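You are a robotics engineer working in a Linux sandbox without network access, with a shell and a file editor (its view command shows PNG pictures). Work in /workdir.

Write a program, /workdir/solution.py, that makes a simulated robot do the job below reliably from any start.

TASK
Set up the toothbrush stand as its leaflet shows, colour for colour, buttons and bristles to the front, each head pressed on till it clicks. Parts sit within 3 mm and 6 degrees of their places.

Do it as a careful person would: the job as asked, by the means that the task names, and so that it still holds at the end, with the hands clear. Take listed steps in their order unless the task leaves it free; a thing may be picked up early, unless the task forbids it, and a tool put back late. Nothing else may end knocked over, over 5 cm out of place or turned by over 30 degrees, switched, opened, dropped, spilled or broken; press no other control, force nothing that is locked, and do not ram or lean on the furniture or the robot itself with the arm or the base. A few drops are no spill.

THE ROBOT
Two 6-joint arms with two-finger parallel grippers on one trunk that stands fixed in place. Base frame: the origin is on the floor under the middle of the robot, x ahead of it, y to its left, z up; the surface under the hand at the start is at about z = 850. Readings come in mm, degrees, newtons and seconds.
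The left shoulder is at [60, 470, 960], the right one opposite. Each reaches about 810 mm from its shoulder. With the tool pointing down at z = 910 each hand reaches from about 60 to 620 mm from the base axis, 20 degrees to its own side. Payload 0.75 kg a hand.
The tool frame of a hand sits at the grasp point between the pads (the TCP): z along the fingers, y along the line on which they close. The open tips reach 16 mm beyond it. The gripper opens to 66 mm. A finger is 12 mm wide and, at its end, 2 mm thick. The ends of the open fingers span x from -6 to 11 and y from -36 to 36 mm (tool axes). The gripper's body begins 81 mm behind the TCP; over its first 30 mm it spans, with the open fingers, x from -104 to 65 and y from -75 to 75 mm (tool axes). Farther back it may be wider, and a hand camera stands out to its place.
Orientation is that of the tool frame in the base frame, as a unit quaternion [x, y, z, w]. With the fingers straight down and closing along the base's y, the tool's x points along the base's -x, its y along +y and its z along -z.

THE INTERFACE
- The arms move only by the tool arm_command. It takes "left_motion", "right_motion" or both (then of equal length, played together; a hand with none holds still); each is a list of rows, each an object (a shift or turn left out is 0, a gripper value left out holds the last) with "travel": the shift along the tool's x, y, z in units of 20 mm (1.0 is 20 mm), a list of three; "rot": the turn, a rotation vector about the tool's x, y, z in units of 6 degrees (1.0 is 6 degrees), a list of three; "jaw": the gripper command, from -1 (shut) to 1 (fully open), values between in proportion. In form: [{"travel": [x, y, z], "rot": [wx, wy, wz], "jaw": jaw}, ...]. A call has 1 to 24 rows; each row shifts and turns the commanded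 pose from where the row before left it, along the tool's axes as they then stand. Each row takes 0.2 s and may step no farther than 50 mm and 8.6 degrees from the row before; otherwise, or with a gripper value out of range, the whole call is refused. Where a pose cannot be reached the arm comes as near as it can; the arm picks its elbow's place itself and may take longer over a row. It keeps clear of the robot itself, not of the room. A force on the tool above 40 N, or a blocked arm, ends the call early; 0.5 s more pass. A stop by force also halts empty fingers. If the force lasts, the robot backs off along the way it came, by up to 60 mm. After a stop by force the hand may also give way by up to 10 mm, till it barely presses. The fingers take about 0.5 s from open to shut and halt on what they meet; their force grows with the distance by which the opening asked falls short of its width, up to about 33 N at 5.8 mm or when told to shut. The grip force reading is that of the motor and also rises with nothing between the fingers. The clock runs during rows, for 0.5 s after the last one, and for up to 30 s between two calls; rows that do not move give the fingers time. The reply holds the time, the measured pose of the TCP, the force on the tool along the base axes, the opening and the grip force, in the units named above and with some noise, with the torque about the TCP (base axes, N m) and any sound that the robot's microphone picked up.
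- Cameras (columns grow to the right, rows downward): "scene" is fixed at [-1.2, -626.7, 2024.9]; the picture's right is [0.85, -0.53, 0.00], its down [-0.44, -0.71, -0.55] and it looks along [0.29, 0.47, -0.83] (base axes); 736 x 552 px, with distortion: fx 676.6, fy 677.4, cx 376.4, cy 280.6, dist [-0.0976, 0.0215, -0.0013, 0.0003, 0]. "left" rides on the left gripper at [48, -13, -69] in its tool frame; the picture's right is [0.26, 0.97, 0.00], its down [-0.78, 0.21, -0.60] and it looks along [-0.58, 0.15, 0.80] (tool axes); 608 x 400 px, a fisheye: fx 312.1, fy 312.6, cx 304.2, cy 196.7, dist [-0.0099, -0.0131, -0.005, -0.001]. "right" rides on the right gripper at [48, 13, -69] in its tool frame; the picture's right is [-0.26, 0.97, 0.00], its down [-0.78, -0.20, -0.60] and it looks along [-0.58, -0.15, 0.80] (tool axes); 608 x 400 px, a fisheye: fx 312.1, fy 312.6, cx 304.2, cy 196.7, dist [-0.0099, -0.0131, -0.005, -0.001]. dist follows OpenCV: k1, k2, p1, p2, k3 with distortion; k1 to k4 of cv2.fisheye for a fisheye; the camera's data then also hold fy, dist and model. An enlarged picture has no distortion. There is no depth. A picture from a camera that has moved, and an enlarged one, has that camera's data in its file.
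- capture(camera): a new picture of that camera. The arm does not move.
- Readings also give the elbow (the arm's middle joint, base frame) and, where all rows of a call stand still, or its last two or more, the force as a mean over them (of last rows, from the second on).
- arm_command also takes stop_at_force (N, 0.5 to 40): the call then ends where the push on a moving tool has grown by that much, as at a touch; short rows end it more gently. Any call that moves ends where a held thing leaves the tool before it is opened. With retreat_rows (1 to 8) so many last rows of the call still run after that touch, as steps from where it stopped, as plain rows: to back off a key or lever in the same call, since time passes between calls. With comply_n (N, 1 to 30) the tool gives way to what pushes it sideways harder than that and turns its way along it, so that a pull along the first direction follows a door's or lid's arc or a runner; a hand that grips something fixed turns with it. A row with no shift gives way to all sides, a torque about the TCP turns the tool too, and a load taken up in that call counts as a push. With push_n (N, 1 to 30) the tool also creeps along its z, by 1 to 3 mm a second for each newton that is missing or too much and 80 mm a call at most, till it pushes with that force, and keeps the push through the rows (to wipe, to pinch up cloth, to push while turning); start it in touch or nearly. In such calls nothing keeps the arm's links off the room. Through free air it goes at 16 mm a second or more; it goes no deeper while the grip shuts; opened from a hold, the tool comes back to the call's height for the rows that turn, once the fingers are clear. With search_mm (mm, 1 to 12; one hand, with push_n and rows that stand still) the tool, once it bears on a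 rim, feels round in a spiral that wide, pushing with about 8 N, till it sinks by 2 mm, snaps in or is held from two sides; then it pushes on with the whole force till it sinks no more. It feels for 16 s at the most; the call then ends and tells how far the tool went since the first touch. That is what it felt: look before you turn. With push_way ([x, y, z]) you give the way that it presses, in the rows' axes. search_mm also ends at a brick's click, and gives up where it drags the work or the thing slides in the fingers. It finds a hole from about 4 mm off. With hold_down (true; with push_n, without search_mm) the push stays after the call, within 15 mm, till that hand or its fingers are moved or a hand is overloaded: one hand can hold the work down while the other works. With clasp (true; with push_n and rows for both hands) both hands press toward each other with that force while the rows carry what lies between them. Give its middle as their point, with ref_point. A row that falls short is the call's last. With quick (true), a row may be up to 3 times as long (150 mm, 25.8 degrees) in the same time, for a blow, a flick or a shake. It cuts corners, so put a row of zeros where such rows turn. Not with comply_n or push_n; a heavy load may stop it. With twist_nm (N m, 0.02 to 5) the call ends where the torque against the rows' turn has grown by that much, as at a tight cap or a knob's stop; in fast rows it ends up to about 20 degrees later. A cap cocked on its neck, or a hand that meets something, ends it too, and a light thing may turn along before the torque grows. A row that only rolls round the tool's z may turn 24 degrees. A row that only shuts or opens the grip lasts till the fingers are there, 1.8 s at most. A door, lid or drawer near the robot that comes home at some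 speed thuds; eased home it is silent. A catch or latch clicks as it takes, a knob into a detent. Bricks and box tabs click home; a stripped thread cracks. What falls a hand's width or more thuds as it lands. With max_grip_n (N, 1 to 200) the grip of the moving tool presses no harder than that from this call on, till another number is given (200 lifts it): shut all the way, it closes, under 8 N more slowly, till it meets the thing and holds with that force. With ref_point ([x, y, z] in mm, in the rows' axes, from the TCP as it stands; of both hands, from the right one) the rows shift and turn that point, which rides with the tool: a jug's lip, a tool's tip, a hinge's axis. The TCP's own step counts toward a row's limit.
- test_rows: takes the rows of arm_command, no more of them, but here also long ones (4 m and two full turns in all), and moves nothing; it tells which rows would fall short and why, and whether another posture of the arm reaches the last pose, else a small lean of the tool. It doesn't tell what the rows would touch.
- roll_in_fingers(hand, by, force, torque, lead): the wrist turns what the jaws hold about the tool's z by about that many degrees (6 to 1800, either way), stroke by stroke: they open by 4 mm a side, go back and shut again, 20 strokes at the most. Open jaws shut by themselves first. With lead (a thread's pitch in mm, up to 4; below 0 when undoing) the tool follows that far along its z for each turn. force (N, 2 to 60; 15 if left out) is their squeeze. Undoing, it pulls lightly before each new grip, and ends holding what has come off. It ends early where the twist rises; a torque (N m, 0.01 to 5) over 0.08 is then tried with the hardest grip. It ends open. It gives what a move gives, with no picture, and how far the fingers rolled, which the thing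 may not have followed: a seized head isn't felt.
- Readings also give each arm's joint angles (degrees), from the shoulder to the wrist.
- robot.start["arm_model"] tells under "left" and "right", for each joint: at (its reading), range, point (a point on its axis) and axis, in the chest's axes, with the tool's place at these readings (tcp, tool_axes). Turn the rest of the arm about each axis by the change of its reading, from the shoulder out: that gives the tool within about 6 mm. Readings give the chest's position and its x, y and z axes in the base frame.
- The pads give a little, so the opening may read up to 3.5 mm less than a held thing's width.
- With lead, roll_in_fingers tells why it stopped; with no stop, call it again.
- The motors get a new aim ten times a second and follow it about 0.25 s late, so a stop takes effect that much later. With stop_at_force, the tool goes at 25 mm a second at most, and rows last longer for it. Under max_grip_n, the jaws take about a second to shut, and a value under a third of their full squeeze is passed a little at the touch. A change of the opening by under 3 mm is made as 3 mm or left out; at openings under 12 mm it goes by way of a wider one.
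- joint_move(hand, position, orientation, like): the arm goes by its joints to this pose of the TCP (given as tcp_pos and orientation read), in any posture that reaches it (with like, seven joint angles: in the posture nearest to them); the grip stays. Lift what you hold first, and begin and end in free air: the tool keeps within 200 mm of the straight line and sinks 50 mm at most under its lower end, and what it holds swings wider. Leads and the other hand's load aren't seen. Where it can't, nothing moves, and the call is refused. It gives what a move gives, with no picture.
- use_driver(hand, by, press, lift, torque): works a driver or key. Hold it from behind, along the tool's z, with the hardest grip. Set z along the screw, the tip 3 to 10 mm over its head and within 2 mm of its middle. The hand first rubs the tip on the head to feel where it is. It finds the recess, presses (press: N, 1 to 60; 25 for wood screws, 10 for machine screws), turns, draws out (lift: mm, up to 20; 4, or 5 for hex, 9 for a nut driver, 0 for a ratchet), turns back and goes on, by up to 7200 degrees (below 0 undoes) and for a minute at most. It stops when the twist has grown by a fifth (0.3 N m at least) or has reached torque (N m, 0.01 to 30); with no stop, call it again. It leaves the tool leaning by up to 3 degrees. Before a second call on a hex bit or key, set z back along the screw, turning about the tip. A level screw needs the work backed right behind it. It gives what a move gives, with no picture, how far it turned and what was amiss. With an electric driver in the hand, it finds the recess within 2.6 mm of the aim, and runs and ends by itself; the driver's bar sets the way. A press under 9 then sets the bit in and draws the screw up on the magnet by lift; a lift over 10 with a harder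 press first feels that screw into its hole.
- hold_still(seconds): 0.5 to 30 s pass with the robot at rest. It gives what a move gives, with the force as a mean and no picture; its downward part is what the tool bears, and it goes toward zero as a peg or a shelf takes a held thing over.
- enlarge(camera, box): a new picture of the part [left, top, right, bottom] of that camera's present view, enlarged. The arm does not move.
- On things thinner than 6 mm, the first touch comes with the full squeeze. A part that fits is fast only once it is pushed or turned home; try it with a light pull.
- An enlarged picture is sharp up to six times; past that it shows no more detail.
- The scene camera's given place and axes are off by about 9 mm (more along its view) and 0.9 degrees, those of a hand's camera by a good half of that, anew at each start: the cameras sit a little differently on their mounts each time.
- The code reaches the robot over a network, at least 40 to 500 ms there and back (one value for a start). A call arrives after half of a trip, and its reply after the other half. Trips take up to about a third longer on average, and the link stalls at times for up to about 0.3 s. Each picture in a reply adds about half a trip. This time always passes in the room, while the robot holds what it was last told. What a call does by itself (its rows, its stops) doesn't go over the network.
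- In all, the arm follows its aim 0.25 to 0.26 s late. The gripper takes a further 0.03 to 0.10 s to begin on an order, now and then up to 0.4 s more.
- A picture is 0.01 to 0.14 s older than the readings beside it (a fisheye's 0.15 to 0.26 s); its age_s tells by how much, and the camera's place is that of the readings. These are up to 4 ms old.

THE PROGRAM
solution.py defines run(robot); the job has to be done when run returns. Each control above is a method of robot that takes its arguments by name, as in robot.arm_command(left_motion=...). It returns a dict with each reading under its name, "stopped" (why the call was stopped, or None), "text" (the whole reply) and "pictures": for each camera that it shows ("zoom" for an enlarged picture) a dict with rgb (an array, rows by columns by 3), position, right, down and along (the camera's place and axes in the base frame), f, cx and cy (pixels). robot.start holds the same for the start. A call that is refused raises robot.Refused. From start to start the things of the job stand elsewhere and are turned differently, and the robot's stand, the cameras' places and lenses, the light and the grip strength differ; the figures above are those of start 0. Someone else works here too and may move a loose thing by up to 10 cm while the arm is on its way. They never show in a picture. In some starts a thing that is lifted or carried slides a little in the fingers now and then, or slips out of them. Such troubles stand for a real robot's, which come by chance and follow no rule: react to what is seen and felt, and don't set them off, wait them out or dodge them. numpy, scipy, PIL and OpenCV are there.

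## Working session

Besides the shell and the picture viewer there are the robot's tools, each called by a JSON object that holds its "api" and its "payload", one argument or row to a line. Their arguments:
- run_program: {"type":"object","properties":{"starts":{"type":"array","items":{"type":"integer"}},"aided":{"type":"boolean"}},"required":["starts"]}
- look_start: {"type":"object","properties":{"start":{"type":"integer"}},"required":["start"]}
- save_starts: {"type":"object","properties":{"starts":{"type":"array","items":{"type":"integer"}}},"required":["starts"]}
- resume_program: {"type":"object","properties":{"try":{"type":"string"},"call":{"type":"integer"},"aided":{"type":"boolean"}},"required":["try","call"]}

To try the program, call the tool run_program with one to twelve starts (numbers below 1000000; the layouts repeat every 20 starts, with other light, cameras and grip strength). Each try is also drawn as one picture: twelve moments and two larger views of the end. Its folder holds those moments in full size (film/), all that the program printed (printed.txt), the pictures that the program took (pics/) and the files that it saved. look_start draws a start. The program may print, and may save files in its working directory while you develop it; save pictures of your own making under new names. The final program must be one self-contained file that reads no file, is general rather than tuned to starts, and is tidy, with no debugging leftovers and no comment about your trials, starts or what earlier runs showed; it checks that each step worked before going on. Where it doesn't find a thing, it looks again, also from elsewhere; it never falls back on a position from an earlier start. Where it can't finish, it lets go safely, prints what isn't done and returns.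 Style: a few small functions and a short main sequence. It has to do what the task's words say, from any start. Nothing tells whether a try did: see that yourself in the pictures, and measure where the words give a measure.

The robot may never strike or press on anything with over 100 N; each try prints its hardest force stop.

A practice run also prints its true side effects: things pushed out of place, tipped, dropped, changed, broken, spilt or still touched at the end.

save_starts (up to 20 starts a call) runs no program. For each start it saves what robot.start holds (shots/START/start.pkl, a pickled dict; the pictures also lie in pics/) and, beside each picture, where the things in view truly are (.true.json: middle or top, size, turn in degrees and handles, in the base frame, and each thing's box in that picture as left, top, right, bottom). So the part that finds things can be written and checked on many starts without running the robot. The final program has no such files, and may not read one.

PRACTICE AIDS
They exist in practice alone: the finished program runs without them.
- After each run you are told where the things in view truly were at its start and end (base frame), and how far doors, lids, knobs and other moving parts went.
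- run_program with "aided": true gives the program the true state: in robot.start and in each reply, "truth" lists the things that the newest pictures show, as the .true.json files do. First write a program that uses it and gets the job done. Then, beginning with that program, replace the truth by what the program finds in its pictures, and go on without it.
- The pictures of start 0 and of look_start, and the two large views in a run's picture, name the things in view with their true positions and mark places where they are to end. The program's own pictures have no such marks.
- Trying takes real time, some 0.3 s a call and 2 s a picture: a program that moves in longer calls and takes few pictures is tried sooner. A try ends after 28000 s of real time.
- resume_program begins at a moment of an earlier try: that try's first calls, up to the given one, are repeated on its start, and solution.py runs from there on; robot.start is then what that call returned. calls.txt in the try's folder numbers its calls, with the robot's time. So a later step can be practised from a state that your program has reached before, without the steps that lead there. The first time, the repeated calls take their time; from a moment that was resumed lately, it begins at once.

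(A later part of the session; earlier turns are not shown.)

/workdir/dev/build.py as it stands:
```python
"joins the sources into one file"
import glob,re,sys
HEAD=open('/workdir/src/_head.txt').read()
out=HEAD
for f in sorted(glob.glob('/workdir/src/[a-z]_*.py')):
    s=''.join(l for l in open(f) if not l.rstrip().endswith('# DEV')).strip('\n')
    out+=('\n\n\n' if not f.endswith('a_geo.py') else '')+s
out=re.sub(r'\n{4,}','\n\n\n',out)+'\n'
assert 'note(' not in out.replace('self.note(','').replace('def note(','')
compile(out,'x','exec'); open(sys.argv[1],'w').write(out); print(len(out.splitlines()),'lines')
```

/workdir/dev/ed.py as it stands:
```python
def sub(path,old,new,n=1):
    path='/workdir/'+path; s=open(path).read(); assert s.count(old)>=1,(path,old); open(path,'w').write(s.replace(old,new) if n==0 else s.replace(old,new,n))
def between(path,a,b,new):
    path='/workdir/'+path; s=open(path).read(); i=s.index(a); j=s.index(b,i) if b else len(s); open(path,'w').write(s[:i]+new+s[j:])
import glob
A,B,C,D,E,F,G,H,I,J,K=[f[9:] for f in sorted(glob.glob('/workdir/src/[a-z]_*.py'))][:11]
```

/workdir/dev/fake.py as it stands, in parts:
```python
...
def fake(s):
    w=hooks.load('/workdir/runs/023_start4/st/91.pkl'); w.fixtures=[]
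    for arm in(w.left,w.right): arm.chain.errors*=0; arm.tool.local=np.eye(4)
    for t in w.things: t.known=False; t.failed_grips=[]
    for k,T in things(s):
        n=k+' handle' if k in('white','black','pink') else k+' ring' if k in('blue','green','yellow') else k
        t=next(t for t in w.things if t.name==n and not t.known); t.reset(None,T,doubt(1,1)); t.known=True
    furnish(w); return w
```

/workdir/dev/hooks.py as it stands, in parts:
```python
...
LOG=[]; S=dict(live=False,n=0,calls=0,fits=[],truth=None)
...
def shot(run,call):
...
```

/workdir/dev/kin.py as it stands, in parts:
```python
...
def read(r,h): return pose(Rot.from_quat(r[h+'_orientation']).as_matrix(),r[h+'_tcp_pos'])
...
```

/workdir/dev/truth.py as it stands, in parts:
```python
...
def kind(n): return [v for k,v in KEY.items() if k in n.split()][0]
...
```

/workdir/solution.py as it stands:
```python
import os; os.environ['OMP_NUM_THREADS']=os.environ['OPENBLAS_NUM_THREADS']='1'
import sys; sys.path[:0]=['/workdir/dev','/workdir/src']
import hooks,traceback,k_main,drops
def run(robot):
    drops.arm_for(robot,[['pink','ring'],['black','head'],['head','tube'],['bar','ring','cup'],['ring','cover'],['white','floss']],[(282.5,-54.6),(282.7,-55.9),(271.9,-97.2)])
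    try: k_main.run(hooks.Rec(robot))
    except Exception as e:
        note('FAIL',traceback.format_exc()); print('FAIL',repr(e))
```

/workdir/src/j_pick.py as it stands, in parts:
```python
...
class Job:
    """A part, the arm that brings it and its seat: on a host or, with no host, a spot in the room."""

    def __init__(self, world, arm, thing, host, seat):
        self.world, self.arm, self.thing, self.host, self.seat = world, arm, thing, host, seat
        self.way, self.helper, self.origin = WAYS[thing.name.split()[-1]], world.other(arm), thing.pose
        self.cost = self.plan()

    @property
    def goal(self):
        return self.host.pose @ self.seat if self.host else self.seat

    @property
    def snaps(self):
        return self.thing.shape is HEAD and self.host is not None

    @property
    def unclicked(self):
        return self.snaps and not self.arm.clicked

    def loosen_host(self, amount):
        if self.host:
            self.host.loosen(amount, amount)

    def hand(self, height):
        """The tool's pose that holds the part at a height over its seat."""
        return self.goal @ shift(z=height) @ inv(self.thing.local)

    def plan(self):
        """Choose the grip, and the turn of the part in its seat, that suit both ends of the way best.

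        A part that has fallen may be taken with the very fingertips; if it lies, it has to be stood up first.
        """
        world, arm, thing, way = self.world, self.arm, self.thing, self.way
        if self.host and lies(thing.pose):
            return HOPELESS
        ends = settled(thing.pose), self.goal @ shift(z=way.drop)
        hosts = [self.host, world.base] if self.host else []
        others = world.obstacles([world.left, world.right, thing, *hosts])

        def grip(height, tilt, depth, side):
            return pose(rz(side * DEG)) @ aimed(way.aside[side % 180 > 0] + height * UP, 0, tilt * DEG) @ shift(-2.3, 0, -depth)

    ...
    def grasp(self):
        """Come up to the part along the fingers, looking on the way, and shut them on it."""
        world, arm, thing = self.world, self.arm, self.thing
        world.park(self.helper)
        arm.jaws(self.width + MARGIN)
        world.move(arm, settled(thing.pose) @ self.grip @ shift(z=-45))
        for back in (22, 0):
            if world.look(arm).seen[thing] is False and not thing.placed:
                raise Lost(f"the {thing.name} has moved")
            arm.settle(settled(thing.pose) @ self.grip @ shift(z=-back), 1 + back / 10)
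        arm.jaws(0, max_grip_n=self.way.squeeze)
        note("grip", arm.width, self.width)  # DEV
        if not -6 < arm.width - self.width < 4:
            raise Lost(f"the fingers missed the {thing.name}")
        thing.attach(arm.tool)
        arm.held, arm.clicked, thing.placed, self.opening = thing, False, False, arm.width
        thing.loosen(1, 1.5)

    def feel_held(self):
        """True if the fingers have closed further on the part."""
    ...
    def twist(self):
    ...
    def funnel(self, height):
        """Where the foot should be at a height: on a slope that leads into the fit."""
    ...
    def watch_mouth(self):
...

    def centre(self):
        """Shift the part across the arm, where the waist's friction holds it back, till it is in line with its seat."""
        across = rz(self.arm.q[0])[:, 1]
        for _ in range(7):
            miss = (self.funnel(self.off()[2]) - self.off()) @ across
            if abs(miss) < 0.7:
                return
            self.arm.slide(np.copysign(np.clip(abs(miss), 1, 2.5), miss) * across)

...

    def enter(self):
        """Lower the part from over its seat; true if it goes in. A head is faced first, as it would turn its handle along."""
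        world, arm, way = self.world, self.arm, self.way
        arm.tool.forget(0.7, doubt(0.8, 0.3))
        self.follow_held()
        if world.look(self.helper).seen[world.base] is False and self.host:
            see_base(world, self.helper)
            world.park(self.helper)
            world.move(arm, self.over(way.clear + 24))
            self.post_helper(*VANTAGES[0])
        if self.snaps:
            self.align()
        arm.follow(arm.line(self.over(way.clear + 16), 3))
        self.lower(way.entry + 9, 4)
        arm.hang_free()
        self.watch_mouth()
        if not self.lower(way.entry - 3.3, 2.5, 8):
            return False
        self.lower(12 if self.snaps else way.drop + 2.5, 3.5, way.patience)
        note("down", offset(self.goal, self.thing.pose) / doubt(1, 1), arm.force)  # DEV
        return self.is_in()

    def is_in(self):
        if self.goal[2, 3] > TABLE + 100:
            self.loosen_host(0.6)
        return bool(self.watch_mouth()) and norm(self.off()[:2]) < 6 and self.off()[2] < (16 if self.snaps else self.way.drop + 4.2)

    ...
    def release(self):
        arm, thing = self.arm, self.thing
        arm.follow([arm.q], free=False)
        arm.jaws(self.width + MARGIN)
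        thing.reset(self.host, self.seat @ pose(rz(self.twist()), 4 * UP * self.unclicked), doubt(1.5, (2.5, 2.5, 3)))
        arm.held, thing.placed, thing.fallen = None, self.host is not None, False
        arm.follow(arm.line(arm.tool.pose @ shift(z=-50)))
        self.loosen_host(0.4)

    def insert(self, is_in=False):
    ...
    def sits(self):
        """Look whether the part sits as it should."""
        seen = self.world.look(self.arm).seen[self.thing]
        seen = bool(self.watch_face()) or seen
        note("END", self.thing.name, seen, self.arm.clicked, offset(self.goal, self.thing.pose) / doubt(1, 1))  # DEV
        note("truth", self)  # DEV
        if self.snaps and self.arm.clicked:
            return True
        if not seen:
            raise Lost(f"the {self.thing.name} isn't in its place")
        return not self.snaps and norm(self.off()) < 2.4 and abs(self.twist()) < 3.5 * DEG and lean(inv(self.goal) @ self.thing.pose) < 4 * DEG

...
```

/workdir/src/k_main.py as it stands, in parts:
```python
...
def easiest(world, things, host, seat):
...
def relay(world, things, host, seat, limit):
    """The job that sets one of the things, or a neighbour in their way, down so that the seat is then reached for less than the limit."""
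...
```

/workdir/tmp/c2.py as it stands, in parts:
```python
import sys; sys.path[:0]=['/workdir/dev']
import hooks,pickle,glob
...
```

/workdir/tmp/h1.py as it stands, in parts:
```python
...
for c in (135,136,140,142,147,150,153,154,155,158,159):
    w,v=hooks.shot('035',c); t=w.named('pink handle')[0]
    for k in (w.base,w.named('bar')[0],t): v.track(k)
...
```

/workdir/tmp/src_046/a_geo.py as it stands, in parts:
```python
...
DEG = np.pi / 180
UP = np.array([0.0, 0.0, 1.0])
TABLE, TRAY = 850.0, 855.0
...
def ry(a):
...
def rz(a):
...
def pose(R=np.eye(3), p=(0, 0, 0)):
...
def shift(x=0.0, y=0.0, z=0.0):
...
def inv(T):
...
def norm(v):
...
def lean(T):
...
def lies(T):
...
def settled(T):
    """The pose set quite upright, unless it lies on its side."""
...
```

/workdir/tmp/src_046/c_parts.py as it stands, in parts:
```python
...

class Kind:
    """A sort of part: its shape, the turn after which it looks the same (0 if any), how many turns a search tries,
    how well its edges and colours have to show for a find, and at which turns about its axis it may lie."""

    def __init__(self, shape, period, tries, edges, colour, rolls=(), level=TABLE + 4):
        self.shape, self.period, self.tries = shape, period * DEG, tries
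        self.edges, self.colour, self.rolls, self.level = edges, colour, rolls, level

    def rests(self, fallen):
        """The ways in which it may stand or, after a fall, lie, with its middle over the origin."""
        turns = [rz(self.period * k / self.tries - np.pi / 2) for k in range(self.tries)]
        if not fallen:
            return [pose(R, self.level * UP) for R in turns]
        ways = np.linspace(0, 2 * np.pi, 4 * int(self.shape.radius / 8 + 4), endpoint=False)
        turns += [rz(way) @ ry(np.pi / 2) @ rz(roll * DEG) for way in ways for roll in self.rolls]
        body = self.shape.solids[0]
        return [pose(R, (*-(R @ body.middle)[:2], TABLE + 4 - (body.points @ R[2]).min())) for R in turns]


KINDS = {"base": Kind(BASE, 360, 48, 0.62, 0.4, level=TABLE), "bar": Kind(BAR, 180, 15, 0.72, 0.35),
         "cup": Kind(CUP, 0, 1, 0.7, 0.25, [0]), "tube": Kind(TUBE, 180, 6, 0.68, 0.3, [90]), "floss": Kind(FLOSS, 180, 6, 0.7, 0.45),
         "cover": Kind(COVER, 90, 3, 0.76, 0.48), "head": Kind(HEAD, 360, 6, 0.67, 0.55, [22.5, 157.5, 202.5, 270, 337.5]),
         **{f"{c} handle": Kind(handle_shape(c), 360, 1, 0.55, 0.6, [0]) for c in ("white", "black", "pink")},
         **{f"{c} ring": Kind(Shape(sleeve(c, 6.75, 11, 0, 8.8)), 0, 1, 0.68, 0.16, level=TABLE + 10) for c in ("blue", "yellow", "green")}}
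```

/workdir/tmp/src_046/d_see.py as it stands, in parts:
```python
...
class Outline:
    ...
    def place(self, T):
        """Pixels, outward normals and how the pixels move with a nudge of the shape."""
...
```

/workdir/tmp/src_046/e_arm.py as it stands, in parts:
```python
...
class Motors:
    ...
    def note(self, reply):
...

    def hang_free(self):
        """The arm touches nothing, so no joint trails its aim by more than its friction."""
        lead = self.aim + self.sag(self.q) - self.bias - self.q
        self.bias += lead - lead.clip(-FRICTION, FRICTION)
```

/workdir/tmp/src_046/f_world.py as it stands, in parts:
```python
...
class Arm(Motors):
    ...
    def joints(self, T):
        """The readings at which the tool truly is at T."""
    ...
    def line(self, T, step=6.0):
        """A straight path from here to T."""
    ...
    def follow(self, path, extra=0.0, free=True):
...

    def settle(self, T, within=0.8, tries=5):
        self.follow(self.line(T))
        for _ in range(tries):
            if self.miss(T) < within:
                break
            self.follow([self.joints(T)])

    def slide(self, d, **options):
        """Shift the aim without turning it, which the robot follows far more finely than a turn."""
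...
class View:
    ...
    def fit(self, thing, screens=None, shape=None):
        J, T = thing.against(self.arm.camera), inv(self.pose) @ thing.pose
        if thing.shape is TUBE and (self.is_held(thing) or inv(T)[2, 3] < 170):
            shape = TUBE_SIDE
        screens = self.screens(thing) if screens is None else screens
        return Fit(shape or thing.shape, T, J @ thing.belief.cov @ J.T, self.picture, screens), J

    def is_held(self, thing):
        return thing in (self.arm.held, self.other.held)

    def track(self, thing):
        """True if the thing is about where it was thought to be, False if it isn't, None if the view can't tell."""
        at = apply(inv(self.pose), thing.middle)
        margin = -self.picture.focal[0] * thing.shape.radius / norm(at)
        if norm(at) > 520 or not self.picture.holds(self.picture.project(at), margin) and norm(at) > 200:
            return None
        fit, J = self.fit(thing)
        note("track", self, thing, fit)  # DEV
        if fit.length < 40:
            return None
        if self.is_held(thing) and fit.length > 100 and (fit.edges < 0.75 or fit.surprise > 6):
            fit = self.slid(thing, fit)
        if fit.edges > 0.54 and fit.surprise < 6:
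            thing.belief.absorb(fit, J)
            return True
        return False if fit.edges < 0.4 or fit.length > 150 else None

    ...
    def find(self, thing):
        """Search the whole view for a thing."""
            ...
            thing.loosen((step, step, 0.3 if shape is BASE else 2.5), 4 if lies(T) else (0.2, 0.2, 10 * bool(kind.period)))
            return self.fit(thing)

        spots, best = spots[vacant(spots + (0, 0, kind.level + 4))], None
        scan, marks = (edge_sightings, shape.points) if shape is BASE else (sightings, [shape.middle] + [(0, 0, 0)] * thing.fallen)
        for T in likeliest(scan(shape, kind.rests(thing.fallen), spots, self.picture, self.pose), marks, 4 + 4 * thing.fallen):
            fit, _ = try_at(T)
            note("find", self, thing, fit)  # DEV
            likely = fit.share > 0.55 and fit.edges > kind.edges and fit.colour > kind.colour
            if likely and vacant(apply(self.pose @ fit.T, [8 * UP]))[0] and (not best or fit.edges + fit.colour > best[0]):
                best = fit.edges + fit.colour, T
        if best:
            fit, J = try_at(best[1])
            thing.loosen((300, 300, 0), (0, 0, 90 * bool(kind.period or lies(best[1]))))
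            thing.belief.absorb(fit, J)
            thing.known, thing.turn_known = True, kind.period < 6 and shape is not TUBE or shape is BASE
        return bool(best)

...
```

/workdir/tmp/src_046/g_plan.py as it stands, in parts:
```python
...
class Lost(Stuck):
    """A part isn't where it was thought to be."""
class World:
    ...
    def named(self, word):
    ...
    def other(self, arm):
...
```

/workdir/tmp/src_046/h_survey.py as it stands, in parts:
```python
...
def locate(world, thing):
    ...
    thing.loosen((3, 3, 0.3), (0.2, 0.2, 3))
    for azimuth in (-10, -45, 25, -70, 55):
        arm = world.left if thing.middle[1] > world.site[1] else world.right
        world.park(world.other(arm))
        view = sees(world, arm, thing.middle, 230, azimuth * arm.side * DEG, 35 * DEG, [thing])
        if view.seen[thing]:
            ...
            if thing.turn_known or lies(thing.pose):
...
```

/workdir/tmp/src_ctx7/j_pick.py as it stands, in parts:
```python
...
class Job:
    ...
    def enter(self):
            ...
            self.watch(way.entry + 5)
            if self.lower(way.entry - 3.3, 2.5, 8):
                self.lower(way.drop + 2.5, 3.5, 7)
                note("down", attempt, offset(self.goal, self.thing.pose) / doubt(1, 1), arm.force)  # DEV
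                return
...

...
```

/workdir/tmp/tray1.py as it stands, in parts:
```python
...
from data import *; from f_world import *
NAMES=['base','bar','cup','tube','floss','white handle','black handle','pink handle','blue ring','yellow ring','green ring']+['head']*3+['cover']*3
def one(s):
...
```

```bash
cd /workdir; export OMP_NUM_THREADS=1 OPENBLAS_NUM_THREADS=1; python - <<'E'
import sys; sys.path[:0]=['/workdir/dev']
from ed import *
sub(E,'''    def hang_free(self):
        """The arm touches nothing, so no joint trails its aim by more than its friction."""
        lead = self.aim + self.sag(self.q) - self.bias - self.q
        self.bias += lead - lead.clip(-FRICTION, FRICTION)
''','''    @property
    def lead(self):
        """How far each joint's aim lies beyond it."""
        return self.aim + self.sag(self.q) - self.bias - self.q

    @property
    def pressing(self):
        """How far the tool stays behind its aim."""
        return norm(self.place(self.q + self.lead)[:3, 3] - self.read[:3, 3])

    def hang_free(self):
        """The arm touches nothing, so no joint trails its aim by more than its friction."""
        self.bias += self.lead - self.lead.clip(-FRICTION, FRICTION)
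''')
between(J,"    def centre(self):","    def enter(self):",'''    def nudge(self, d):
        """Shift the hand a little; false if something holds it back hard."""
        return self.arm.slide(d) and self.arm.pressing < 27

    def centre(self):
        """Shift the part across the arm, where the waist's friction holds it back, till it is in line with its seat."""
        across = rz(self.arm.q[0])[:, 1]
        for _ in range(7):
            miss = (self.funnel(self.off()[2]) - self.off()) @ across
            if abs(miss) < 0.7 or not self.nudge(np.copysign(np.clip(abs(miss), 1, 2.5), miss) * across):
                return

    def lower(self, height, step, patience=np.inf):
        """Come down to a height in steps; false if the part stays behind by more than patience."""
        lag, trace = 0, []
        for _ in range(20):
            if self.feel_held() or self.off()[2] <= height or lag > patience:
                break
            if 0.8 < self.off()[2] - self.way.entry < 11 and lag < 2:
                self.centre()
            now = self.off()
            aside = (self.funnel(now[2] - step) - self.funnel(now[2]) + 0.6 * (self.funnel(now[2]) - now)) * (1, 1, 0)
            if not self.nudge(aside * (now[2] > self.way.entry - self.way.loose) - step * UP):
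                note("HARD", self.arm.pressing)  # DEV
                break
            lag = max(lag + step + self.off()[2] - now[2], 0) * (now[2] < self.way.entry + 2.5)
            trace.append(np.r_[rz(-self.arm.q[0]) @ self.off() - self.way.entry * UP, round(self.arm.pressing)])  # DEV
        note("lower", *trace)  # DEV
        return self.off()[2] <= height

''')
sub(J,'''        if not self.lower(way.entry - 3.3, 2.5, 8):
            return False
        self.lower(12 if self.snaps else way.drop + 2.5, 3.5, way.patience)
''','''        if self.lower(way.entry - 3.3, 2.5, 8):
            self.lower(12 if self.snaps else way.drop + 2.5, 3.5, way.patience)
''')
sub(J,'''        return bool(self.watch_mouth()) and norm(self.off()[:2]) < 6 and self.off()[2] < (16 if self.snaps else self.way.drop + 4.2)''',
'''        highest = 16 if self.snaps else min(self.way.drop + 4.2, self.way.entry - 1.3)
        return bool(self.watch_mouth()) and norm(self.off()[:2]) < 6 and self.off()[2] < highest''')
sub(J,'''        return not self.snaps and norm(self.off()) < 2.4 and abs(self.twist()) < 3.5 * DEG and lean(inv(self.goal) @ self.thing.pose) < 4 * DEG''',
'''        straight = abs(self.twist()) < 3.5 * DEG and lean(inv(self.goal) @ self.thing.pose) < 4 * DEG
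        return not self.snaps and straight and norm(self.off()) < 2.4 and self.off()[2] < self.way.entry / 3''')
sub(J,'''            arm.settle(settled(thing.pose) @ self.grip @ shift(z=-back), 1 + back / 10)
''','''            if arm.settle(settled(thing.pose) @ self.grip @ shift(z=-back), 1 + back / 10) > 7:
                raise Lost(f"the hand doesn't get to the {thing.name}")
''')
sub(F,'''    def settle(self, T, within=0.8, tries=5):
        self.follow(self.line(T))
        for _ in range(tries):
            if self.miss(T) < within:
                break
            self.follow([self.joints(T)])
''','''    def settle(self, T, within=0.8, tries=5):
        """Go to T and creep up on it; returns the miss that is left."""
        free = self.follow(self.line(T))
        for _ in range(tries):
            if free and self.miss(T) > within:
                free = self.follow([self.joints(T)])
        return self.miss(T)
''')
sub(F,"if self.is_held(thing) and fit.length > 100","if thing is self.arm.held and fit.length > 100")
sub(F,"if thing.shape is TUBE and (self.is_held(thing) or inv(T)[2, 3] < 170):","if thing.shape is TUBE and (thing in (self.arm.held, self.other.held) or inv(T)[2, 3] < 170):")
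sub(F,'''    def is_held(self, thing):
        return thing in (self.arm.held, self.other.held)

''','')
sub(F,'''            likely = fit.share > 0.55 and fit.edges > kind.edges and fit.colour > kind.colour
''','''            share, edges, colour = (0.42, 0.82, 0.7 * kind.colour) if lies(T) else (0.55, kind.edges, kind.colour)
            likely = fit.share > share and fit.edges > edges and fit.colour > colour
''')
sub(J,"if self.host and lies(thing.pose):","if self.host and not thing.turn_known:")
sub(J,"A part that has fallen may be taken with the very fingertips; if it lies, it has to be stood up first.","A part that has fallen may be taken with the very fingertips; if its turn isn't known, it has to be stood up first.")
sub(J,"arm.held, thing.placed, thing.fallen = None, self.host is not None, False","arm.held, thing.placed, thing.fallen = None, self.host is not None, thing.fallen and not self.host")
sub(C,'Kind(FLOSS, 180, 6, 0.7, 0.45)','Kind(FLOSS, 180, 6, 0.7, 0.45, [90])')
sub(C,'0, 1, 0.68, 0.16, level=TABLE + 10)','0, 1, 0.68, 0.16, [0], TABLE + 10)')
sub(H,'''    for azimuth in (-10, -45, 25, -70, 55):
''','''    for azimuth, tilt in ((-10, 35), (-45, 35), (25, 35), (-70, 35), (55, 35), (0, -40), (-110, 40), (100, 40), (-50, -40)):
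''')
sub(H,"azimuth * arm.side * DEG, 35 * DEG, [thing])","azimuth * arm.side * DEG, tilt * DEG, [thing])")
E
grep -n "turn_known" src/*.py | cut -c1-170; cat src/a_geo.py | sed -n 1,30p
```

```text
src/f_world.py:101:        self.known = self.turn_known = self.placed = self.fallen = False
src/f_world.py:331:            thing.known, thing.turn_known = True, kind.period < 6 and shape is not TUBE or shape is BASE
src/f_world.py:337:        turns = np.arange(-36, 37, 4) * DEG if thing.turn_known else np.arange(0, period - DEG, 4 * DEG)
src/f_world.py:342:        if scores.max() - scores[rivals].max() > 5 and (abs(best) > 6 * DEG or not thing.turn_known):
src/f_world.py:345:            thing.turn_known = bool(self.track(thing)) or thing.turn_known
src/h_survey.py:76:            if not thing.turn_known and not lies(thing.pose):
src/h_survey.py:78:            if thing.turn_known or lies(thing.pose):
src/j_pick.py:69:        if self.host and not thing.turn_known:
src/j_pick.py:350:            thing.turn_known = thing.turn_known and not self.way.turns
import contextlib
import functools
import itertools

import cv2
import numpy as np
from scipy.linalg import block_diag
from scipy.spatial import ConvexHull
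from scipy.spatial.transform import Rotation

DEG = np.pi / 180
UP = np.array([0.0, 0.0, 1.0])
TABLE, TRAY = 850.0, 855.0


# ---------------------------------------------------------------- poses

def rot(vector):
    return cv2.Rodrigues(np.asarray(vector, float))[0]


def ry(a):
    c, s = np.cos(a), np.sin(a)
    return np.array([[c, 0, s], [0, 1, 0], [-s, 0, c]])


def rz(a):
    c, s = np.cos(a), np.sin(a)
    return np.array([[c, -s, 0], [s, c, 0], [0, 0, 1]])
```

```bash
cd /workdir; export OMP_NUM_THREADS=1 OPENBLAS_NUM_THREADS=1; sed -i 's/t.known=True$/t.known=t.turn_known=True/' dev/fake.py; cat > tmp/c3.py <<'E'
import sys; sys.path[:0]=['/workdir/dev']
import hooks,time
from k_main import *
for run,name,calls in (('046_start72','green ring',(436,438,440)),('046_start73','black handle',(349,350,354)),('046_start79','white handle',(478,479,481)),('046_start60','pink handle',(251,253,255))):
    for c in calls:
        w,v=hooks.shot(run,c); t=w.named(name)[0]; t.known=False
        for o in w.things:
            if o.known: v.track(o)
        hooks.LOG.clear(); t0=time.time(); r=v.find(t)
        print(run,c,r,t.middle,t.pose[:3,2],[f'{l[3].edges:.2f}/{l[3].colour:.2f}/{l[3].share:.1f}' for l in hooks.LOG if l[0]=='find'][:4],'%.1fs'%(time.time()-t0))
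        if r and 'ring' in name:
            host=w.named('pink')[0]; j=easiest(w,[t],host,shift(z=136)); print('   plan',j.cost,j.arm.hand,j.chosen[1:])
            j=relay(w,[t],host,shift(z=136),12); print('   relay',j and (j.cost,j.thing.name,j.chosen[1:]))
E
python tmp/c3.py
```

```text
046_start72 436 True [495.7 366.6 864.4] [ 1.  0. -0.] ['0.96/0.59/1.0', '0.57/0.61/1.0'] 0.6s
   plan 14 left (None, 0)
   relay None
046_start72 438 True [494.9 366.7 864.7] [1. 0. 0.] ['0.89/0.65/0.9', '0.57/0.67/0.8'] 0.4s
   plan 14 left (None, 0)
   relay None
046_start72 440 True [495.  366.6 864.6] [-1. -0. -0.] ['0.86/0.70/1.0'] 0.3s
   plan 6.768869822229621 left (((0, 4.8, 55, 14.5, 350), (1, 4.8, 55, 14.5, 80)), 90)
   relay (np.float64(1.5312200490637409), 'yellow ring', (((0, 4.8, 20, 11.5, 210), (1, 4.8, 20, 11.5, 200)), 350))
046_start73 349 True [354.1 278.6 867.2] [ 0.3  1.  -0. ] ['0.93/0.59/0.5', '0.00/0.00/0.0', '0.34/0.30/0.6', '0.00/0.13/0.2'] 1.2s
046_start73 350 True [353.7 277.8 867.2] [ 0.3  1.  -0. ] ['0.95/0.63/0.5', '0.00/0.17/0.1', '0.39/0.37/0.6', '0.00/0.13/0.2'] 1.1s
046_start73 354 True [351.6 275.3 868.5] [0.3 1.  0. ] ['0.91/0.51/1.0', '0.67/0.58/1.0', '0.00/0.00/0.0', '0.00/0.00/0.0'] 2.6s
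046_start79 478 False [498.7 561.5 867.9] [0.2 1.  0. ] ['0.31/0.29/0.9', '0.30/0.42/0.9', '0.40/0.44/1.0', '0.43/0.49/0.7'] 2.3s
046_start79 479 False [497.6 491.5 867.9] [1. 0. 0.] ['0.47/0.30/1.0', '0.36/0.74/1.0', '0.28/0.46/0.9', '0.40/0.72/0.7'] 2.3s
046_start79 481 True [327.8 376.8 868.8] [-1.   0.1  0. ] ['0.97/0.83/0.5', '0.68/0.82/0.7', '0.56/0.78/0.6', '0.70/0.83/0.7'] 3.4s
046_start60 251 False [449.4 219.2 867.9] [ 0.7 -0.7  0. ] ['0.51/0.46/1.0', '0.36/0.38/0.9', '0.40/0.39/0.7', '0.47/0.38/0.8'] 1.7s
046_start60 253 True [332.8 422.5 870. ] [-0.1  1.   0. ] ['0.87/0.57/0.9', '0.70/0.55/0.8', '0.88/0.57/0.8', '0.51/0.34/1.0'] 2.2s
046_start60 255 True [332.7 421.9 870.4] [-0.1  1.   0. ] ['0.93/0.50/0.9', '0.70/0.42/0.9', '0.94/0.50/0.9', '0.69/0.41/0.9'] 2.1s
```

```bash
cd /workdir; export OMP_NUM_THREADS=1 OPENBLAS_NUM_THREADS=1; python - <<'E'
import sys; sys.path[:0]=['/workdir/dev']
from ed import *
between(C,"class Kind:","KINDS =",'''class Kind:
    """A sort of part: its shape, the turn after which it looks the same (0 if any), how many turns a search tries,
    how well its edges and colours have to show for a find, at which turns about its axis it may lie,
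    and how many of its ends can be told apart."""

    def __init__(self, shape, period, tries, edges, colour, rolls=(), ends=2, level=TABLE + 4):
        self.shape, self.period, self.tries = shape, period * DEG, tries
        self.edges, self.colour, self.rolls, self.ends, self.level = edges, colour, rolls, ends, level

    def rests(self, astray):
        """The ways in which it may stand or, once it is astray, lie, with its middle over the origin."""
        turns = [rz(self.period * k / self.tries - np.pi / 2) for k in range(self.tries)]
        if not astray:
            return [pose(R, self.level * UP) for R in turns]
        ways = np.pi * np.linspace(0.5, 0.5 + self.ends, 2 * self.ends * int(self.shape.radius / 8 + 4), endpoint=False)
        turns += [rz(way) @ ry(np.pi / 2) @ rz(roll * DEG) for way in ways for roll in self.rolls]
        body = self.shape.solids[0]
        return [pose(R, (*-(R @ body.middle)[:2], TABLE + 4 - (body.points @ R[2]).min())) for R in turns]


''')
sub(C,'0.7, 0.45, [90])','0.7, 0.45, [90], 1)')
sub(C,'0.16, [0], TABLE + 10)','0.16, [0], 1, TABLE + 10)')
sub(J,"thing.fallen and not self.host","self.host is None")
sub(J,"A part that has fallen may","A part that is astray may")
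E
sed -i 's/\bfallen\b/astray/g' src/[c-k]_*.py dev/hooks.py; grep -n "astray" src/*.py | cut -c1-150; python - <<'E'
import re
s=open('/workdir/dev/hooks.py').read()
s=s.replace("t.__dict__.setdefault('astray',False)","t.__dict__.setdefault('astray',t.__dict__.get('fallen',False))")
open('/workdir/dev/hooks.py','w').write(s)
E
python tmp/c3.py | head -9;  python tmp/pl4.py "[1,4,9,16]" 4; python dev/build.py solution.py; python -c "import pyflakes" 2>&1; python -c "
import sys; sys.path.insert(0,'/workdir'); import solution; print('ok')"
```

```text
src/c_parts.py:82:    def rests(self, astray):
src/c_parts.py:83:        """The ways in which it may stand or, once it is astray, lie, with its middle over the origin."""
src/c_parts.py:85:        if not astray:
src/f_world.py:101:        self.known = self.turn_known = self.placed = self.astray = False
src/f_world.py:319:        scan, marks = (edge_sightings, shape.points) if shape is BASE else (sightings, [shape.middle] + [(0, 0, 0)] * thing.astray)
src/f_world.py:320:        for T in likeliest(scan(shape, kind.rests(thing.astray), spots, self.picture, self.pose), marks, 4 + 4 * thing.astray):
src/h_survey.py:80:        elif view.seen[thing] is False or thing.astray:
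src/j_pick.py:66:        A part that is astray may be taken with the very fingertips; if its turn isn't known, it has to be stood up first.
src/j_pick.py:93:        choices, depths = [], [way.depth] + [way.depth + 3, 14.5] * thing.astray
src/j_pick.py:301:        arm.held, thing.placed, thing.astray = None, self.host is not None, self.host is None
src/j_pick.py:354:        thing.astray = thing.astray or thing.placed or arm.held is thing
046_start72 436 True [495.8 366.6 864.4] [-1. -0.  0.] ['0.95/0.62/1.0', '0.42/0.52/1.0'] 0.3s
   plan 6.422930820429885 left (((0, 4.8, 55, 14.5, 350), (1, 4.8, 55, 14.5, 80)), 90)
   relay (np.float64(1.5311099556792165), 'yellow ring', (((0, 4.8, 20, 11.5, 210), (1, 4.8, 20, 11.5, 20)), 170))
046_start72 438 True [494.9 366.7 864.7] [-1. -0. -0.] ['0.86/0.76/0.9'] 0.3s
   plan 6.676777732773553 left (((0, 4.8, 55, 14.5, 350), (1, 4.8, 55, 14.5, 80)), 90)
   relay (np.float64(1.5307542291442169), 'yellow ring', (((0, 4.8, 20, 11.5, 210), (1, 4.8, 20, 11.5, 20)), 170))
046_start72 440 True [495.  366.6 864.6] [-1. -0. -0.] ['0.86/0.70/1.0'] 0.3s
   plan 6.768869822229621 left (((0, 4.8, 55, 14.5, 350), (1, 4.8, 55, 14.5, 80)), 90)
   relay (np.float64(1.5312200490637409), 'yellow ring', (((0, 4.8, 20, 11.5, 210), (1, 4.8, 20, 11.5, 200)), 350))
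1 bL1.4 pL0.2 wL0.2 bL0.7 gL0.8 yL0.6 bL0.6 hR2.3 hR3.9 hR0.6 hR2.4 cR0.4 cR0.5 cR0.4 cR0.3 tR0.9 fR0.7 13s
4 bL1.4 pL0.2 wL0.2 bL0.8 gL1.3 yL0.6 bL0.6 hR2.4 hR2.5 hR2.4 cR0.8 cR0.3 cR0.3 cR0.6 cR0.3 tR2.3 fR0.9 26s
9 bL1.6 pL0.2 wL0.2 bL0.7 gL0.7 yL0.6 bL0.6 hR2.7 hR2.2 hR2.1 hR0.5 hR2.1 cR3.0 cR1.4 cR1.1 cR0.3 tR2.9 fR0.5 15s
16 bL1.0 pL0.2 wL0.2 bL0.6 gL0.6 yL0.6 bL0.6 hR2.7 hR2.5 hR2.3 cR1.9 cR4.8[h17 t35 az49 s1.1 self 7,cup 12 | az90 s0.0 self 7,head 10] cR0.3 cR0.6 cR0.3 tR1.6 fR0.7 29s
1903 lines
Traceback (most recent call last):
  File "<string>", line 1, in <module>
    import pyflakes
ModuleNotFoundError: No module named 'pyflakes'
ok
```

```bash
cd /workdir; sed -n '1,6p;300,303p' runs/046_start76/calls.txt | cut -c1-250; ls runs/046_start76/pics | wc -l; ls runs/046_start76/pics | head -5; du -sh runs; df -h /workdir | tail -1
```

```text
1 4.4 s arm_command
2 8.0 s arm_command
3 8.1 s capture
4 13.0 s arm_command
5 13.1 s capture
6 17.6 s arm_command
300 492.5 s arm_command
301 493.6 s arm_command
302 494.8 s arm_command
303 496.0 s arm_command
666
000_left.json
000_left.png
000_right.json
000_right.png
000_scene.json
12G	runs
/dev/vda        252G   14G   68G  17% /
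```

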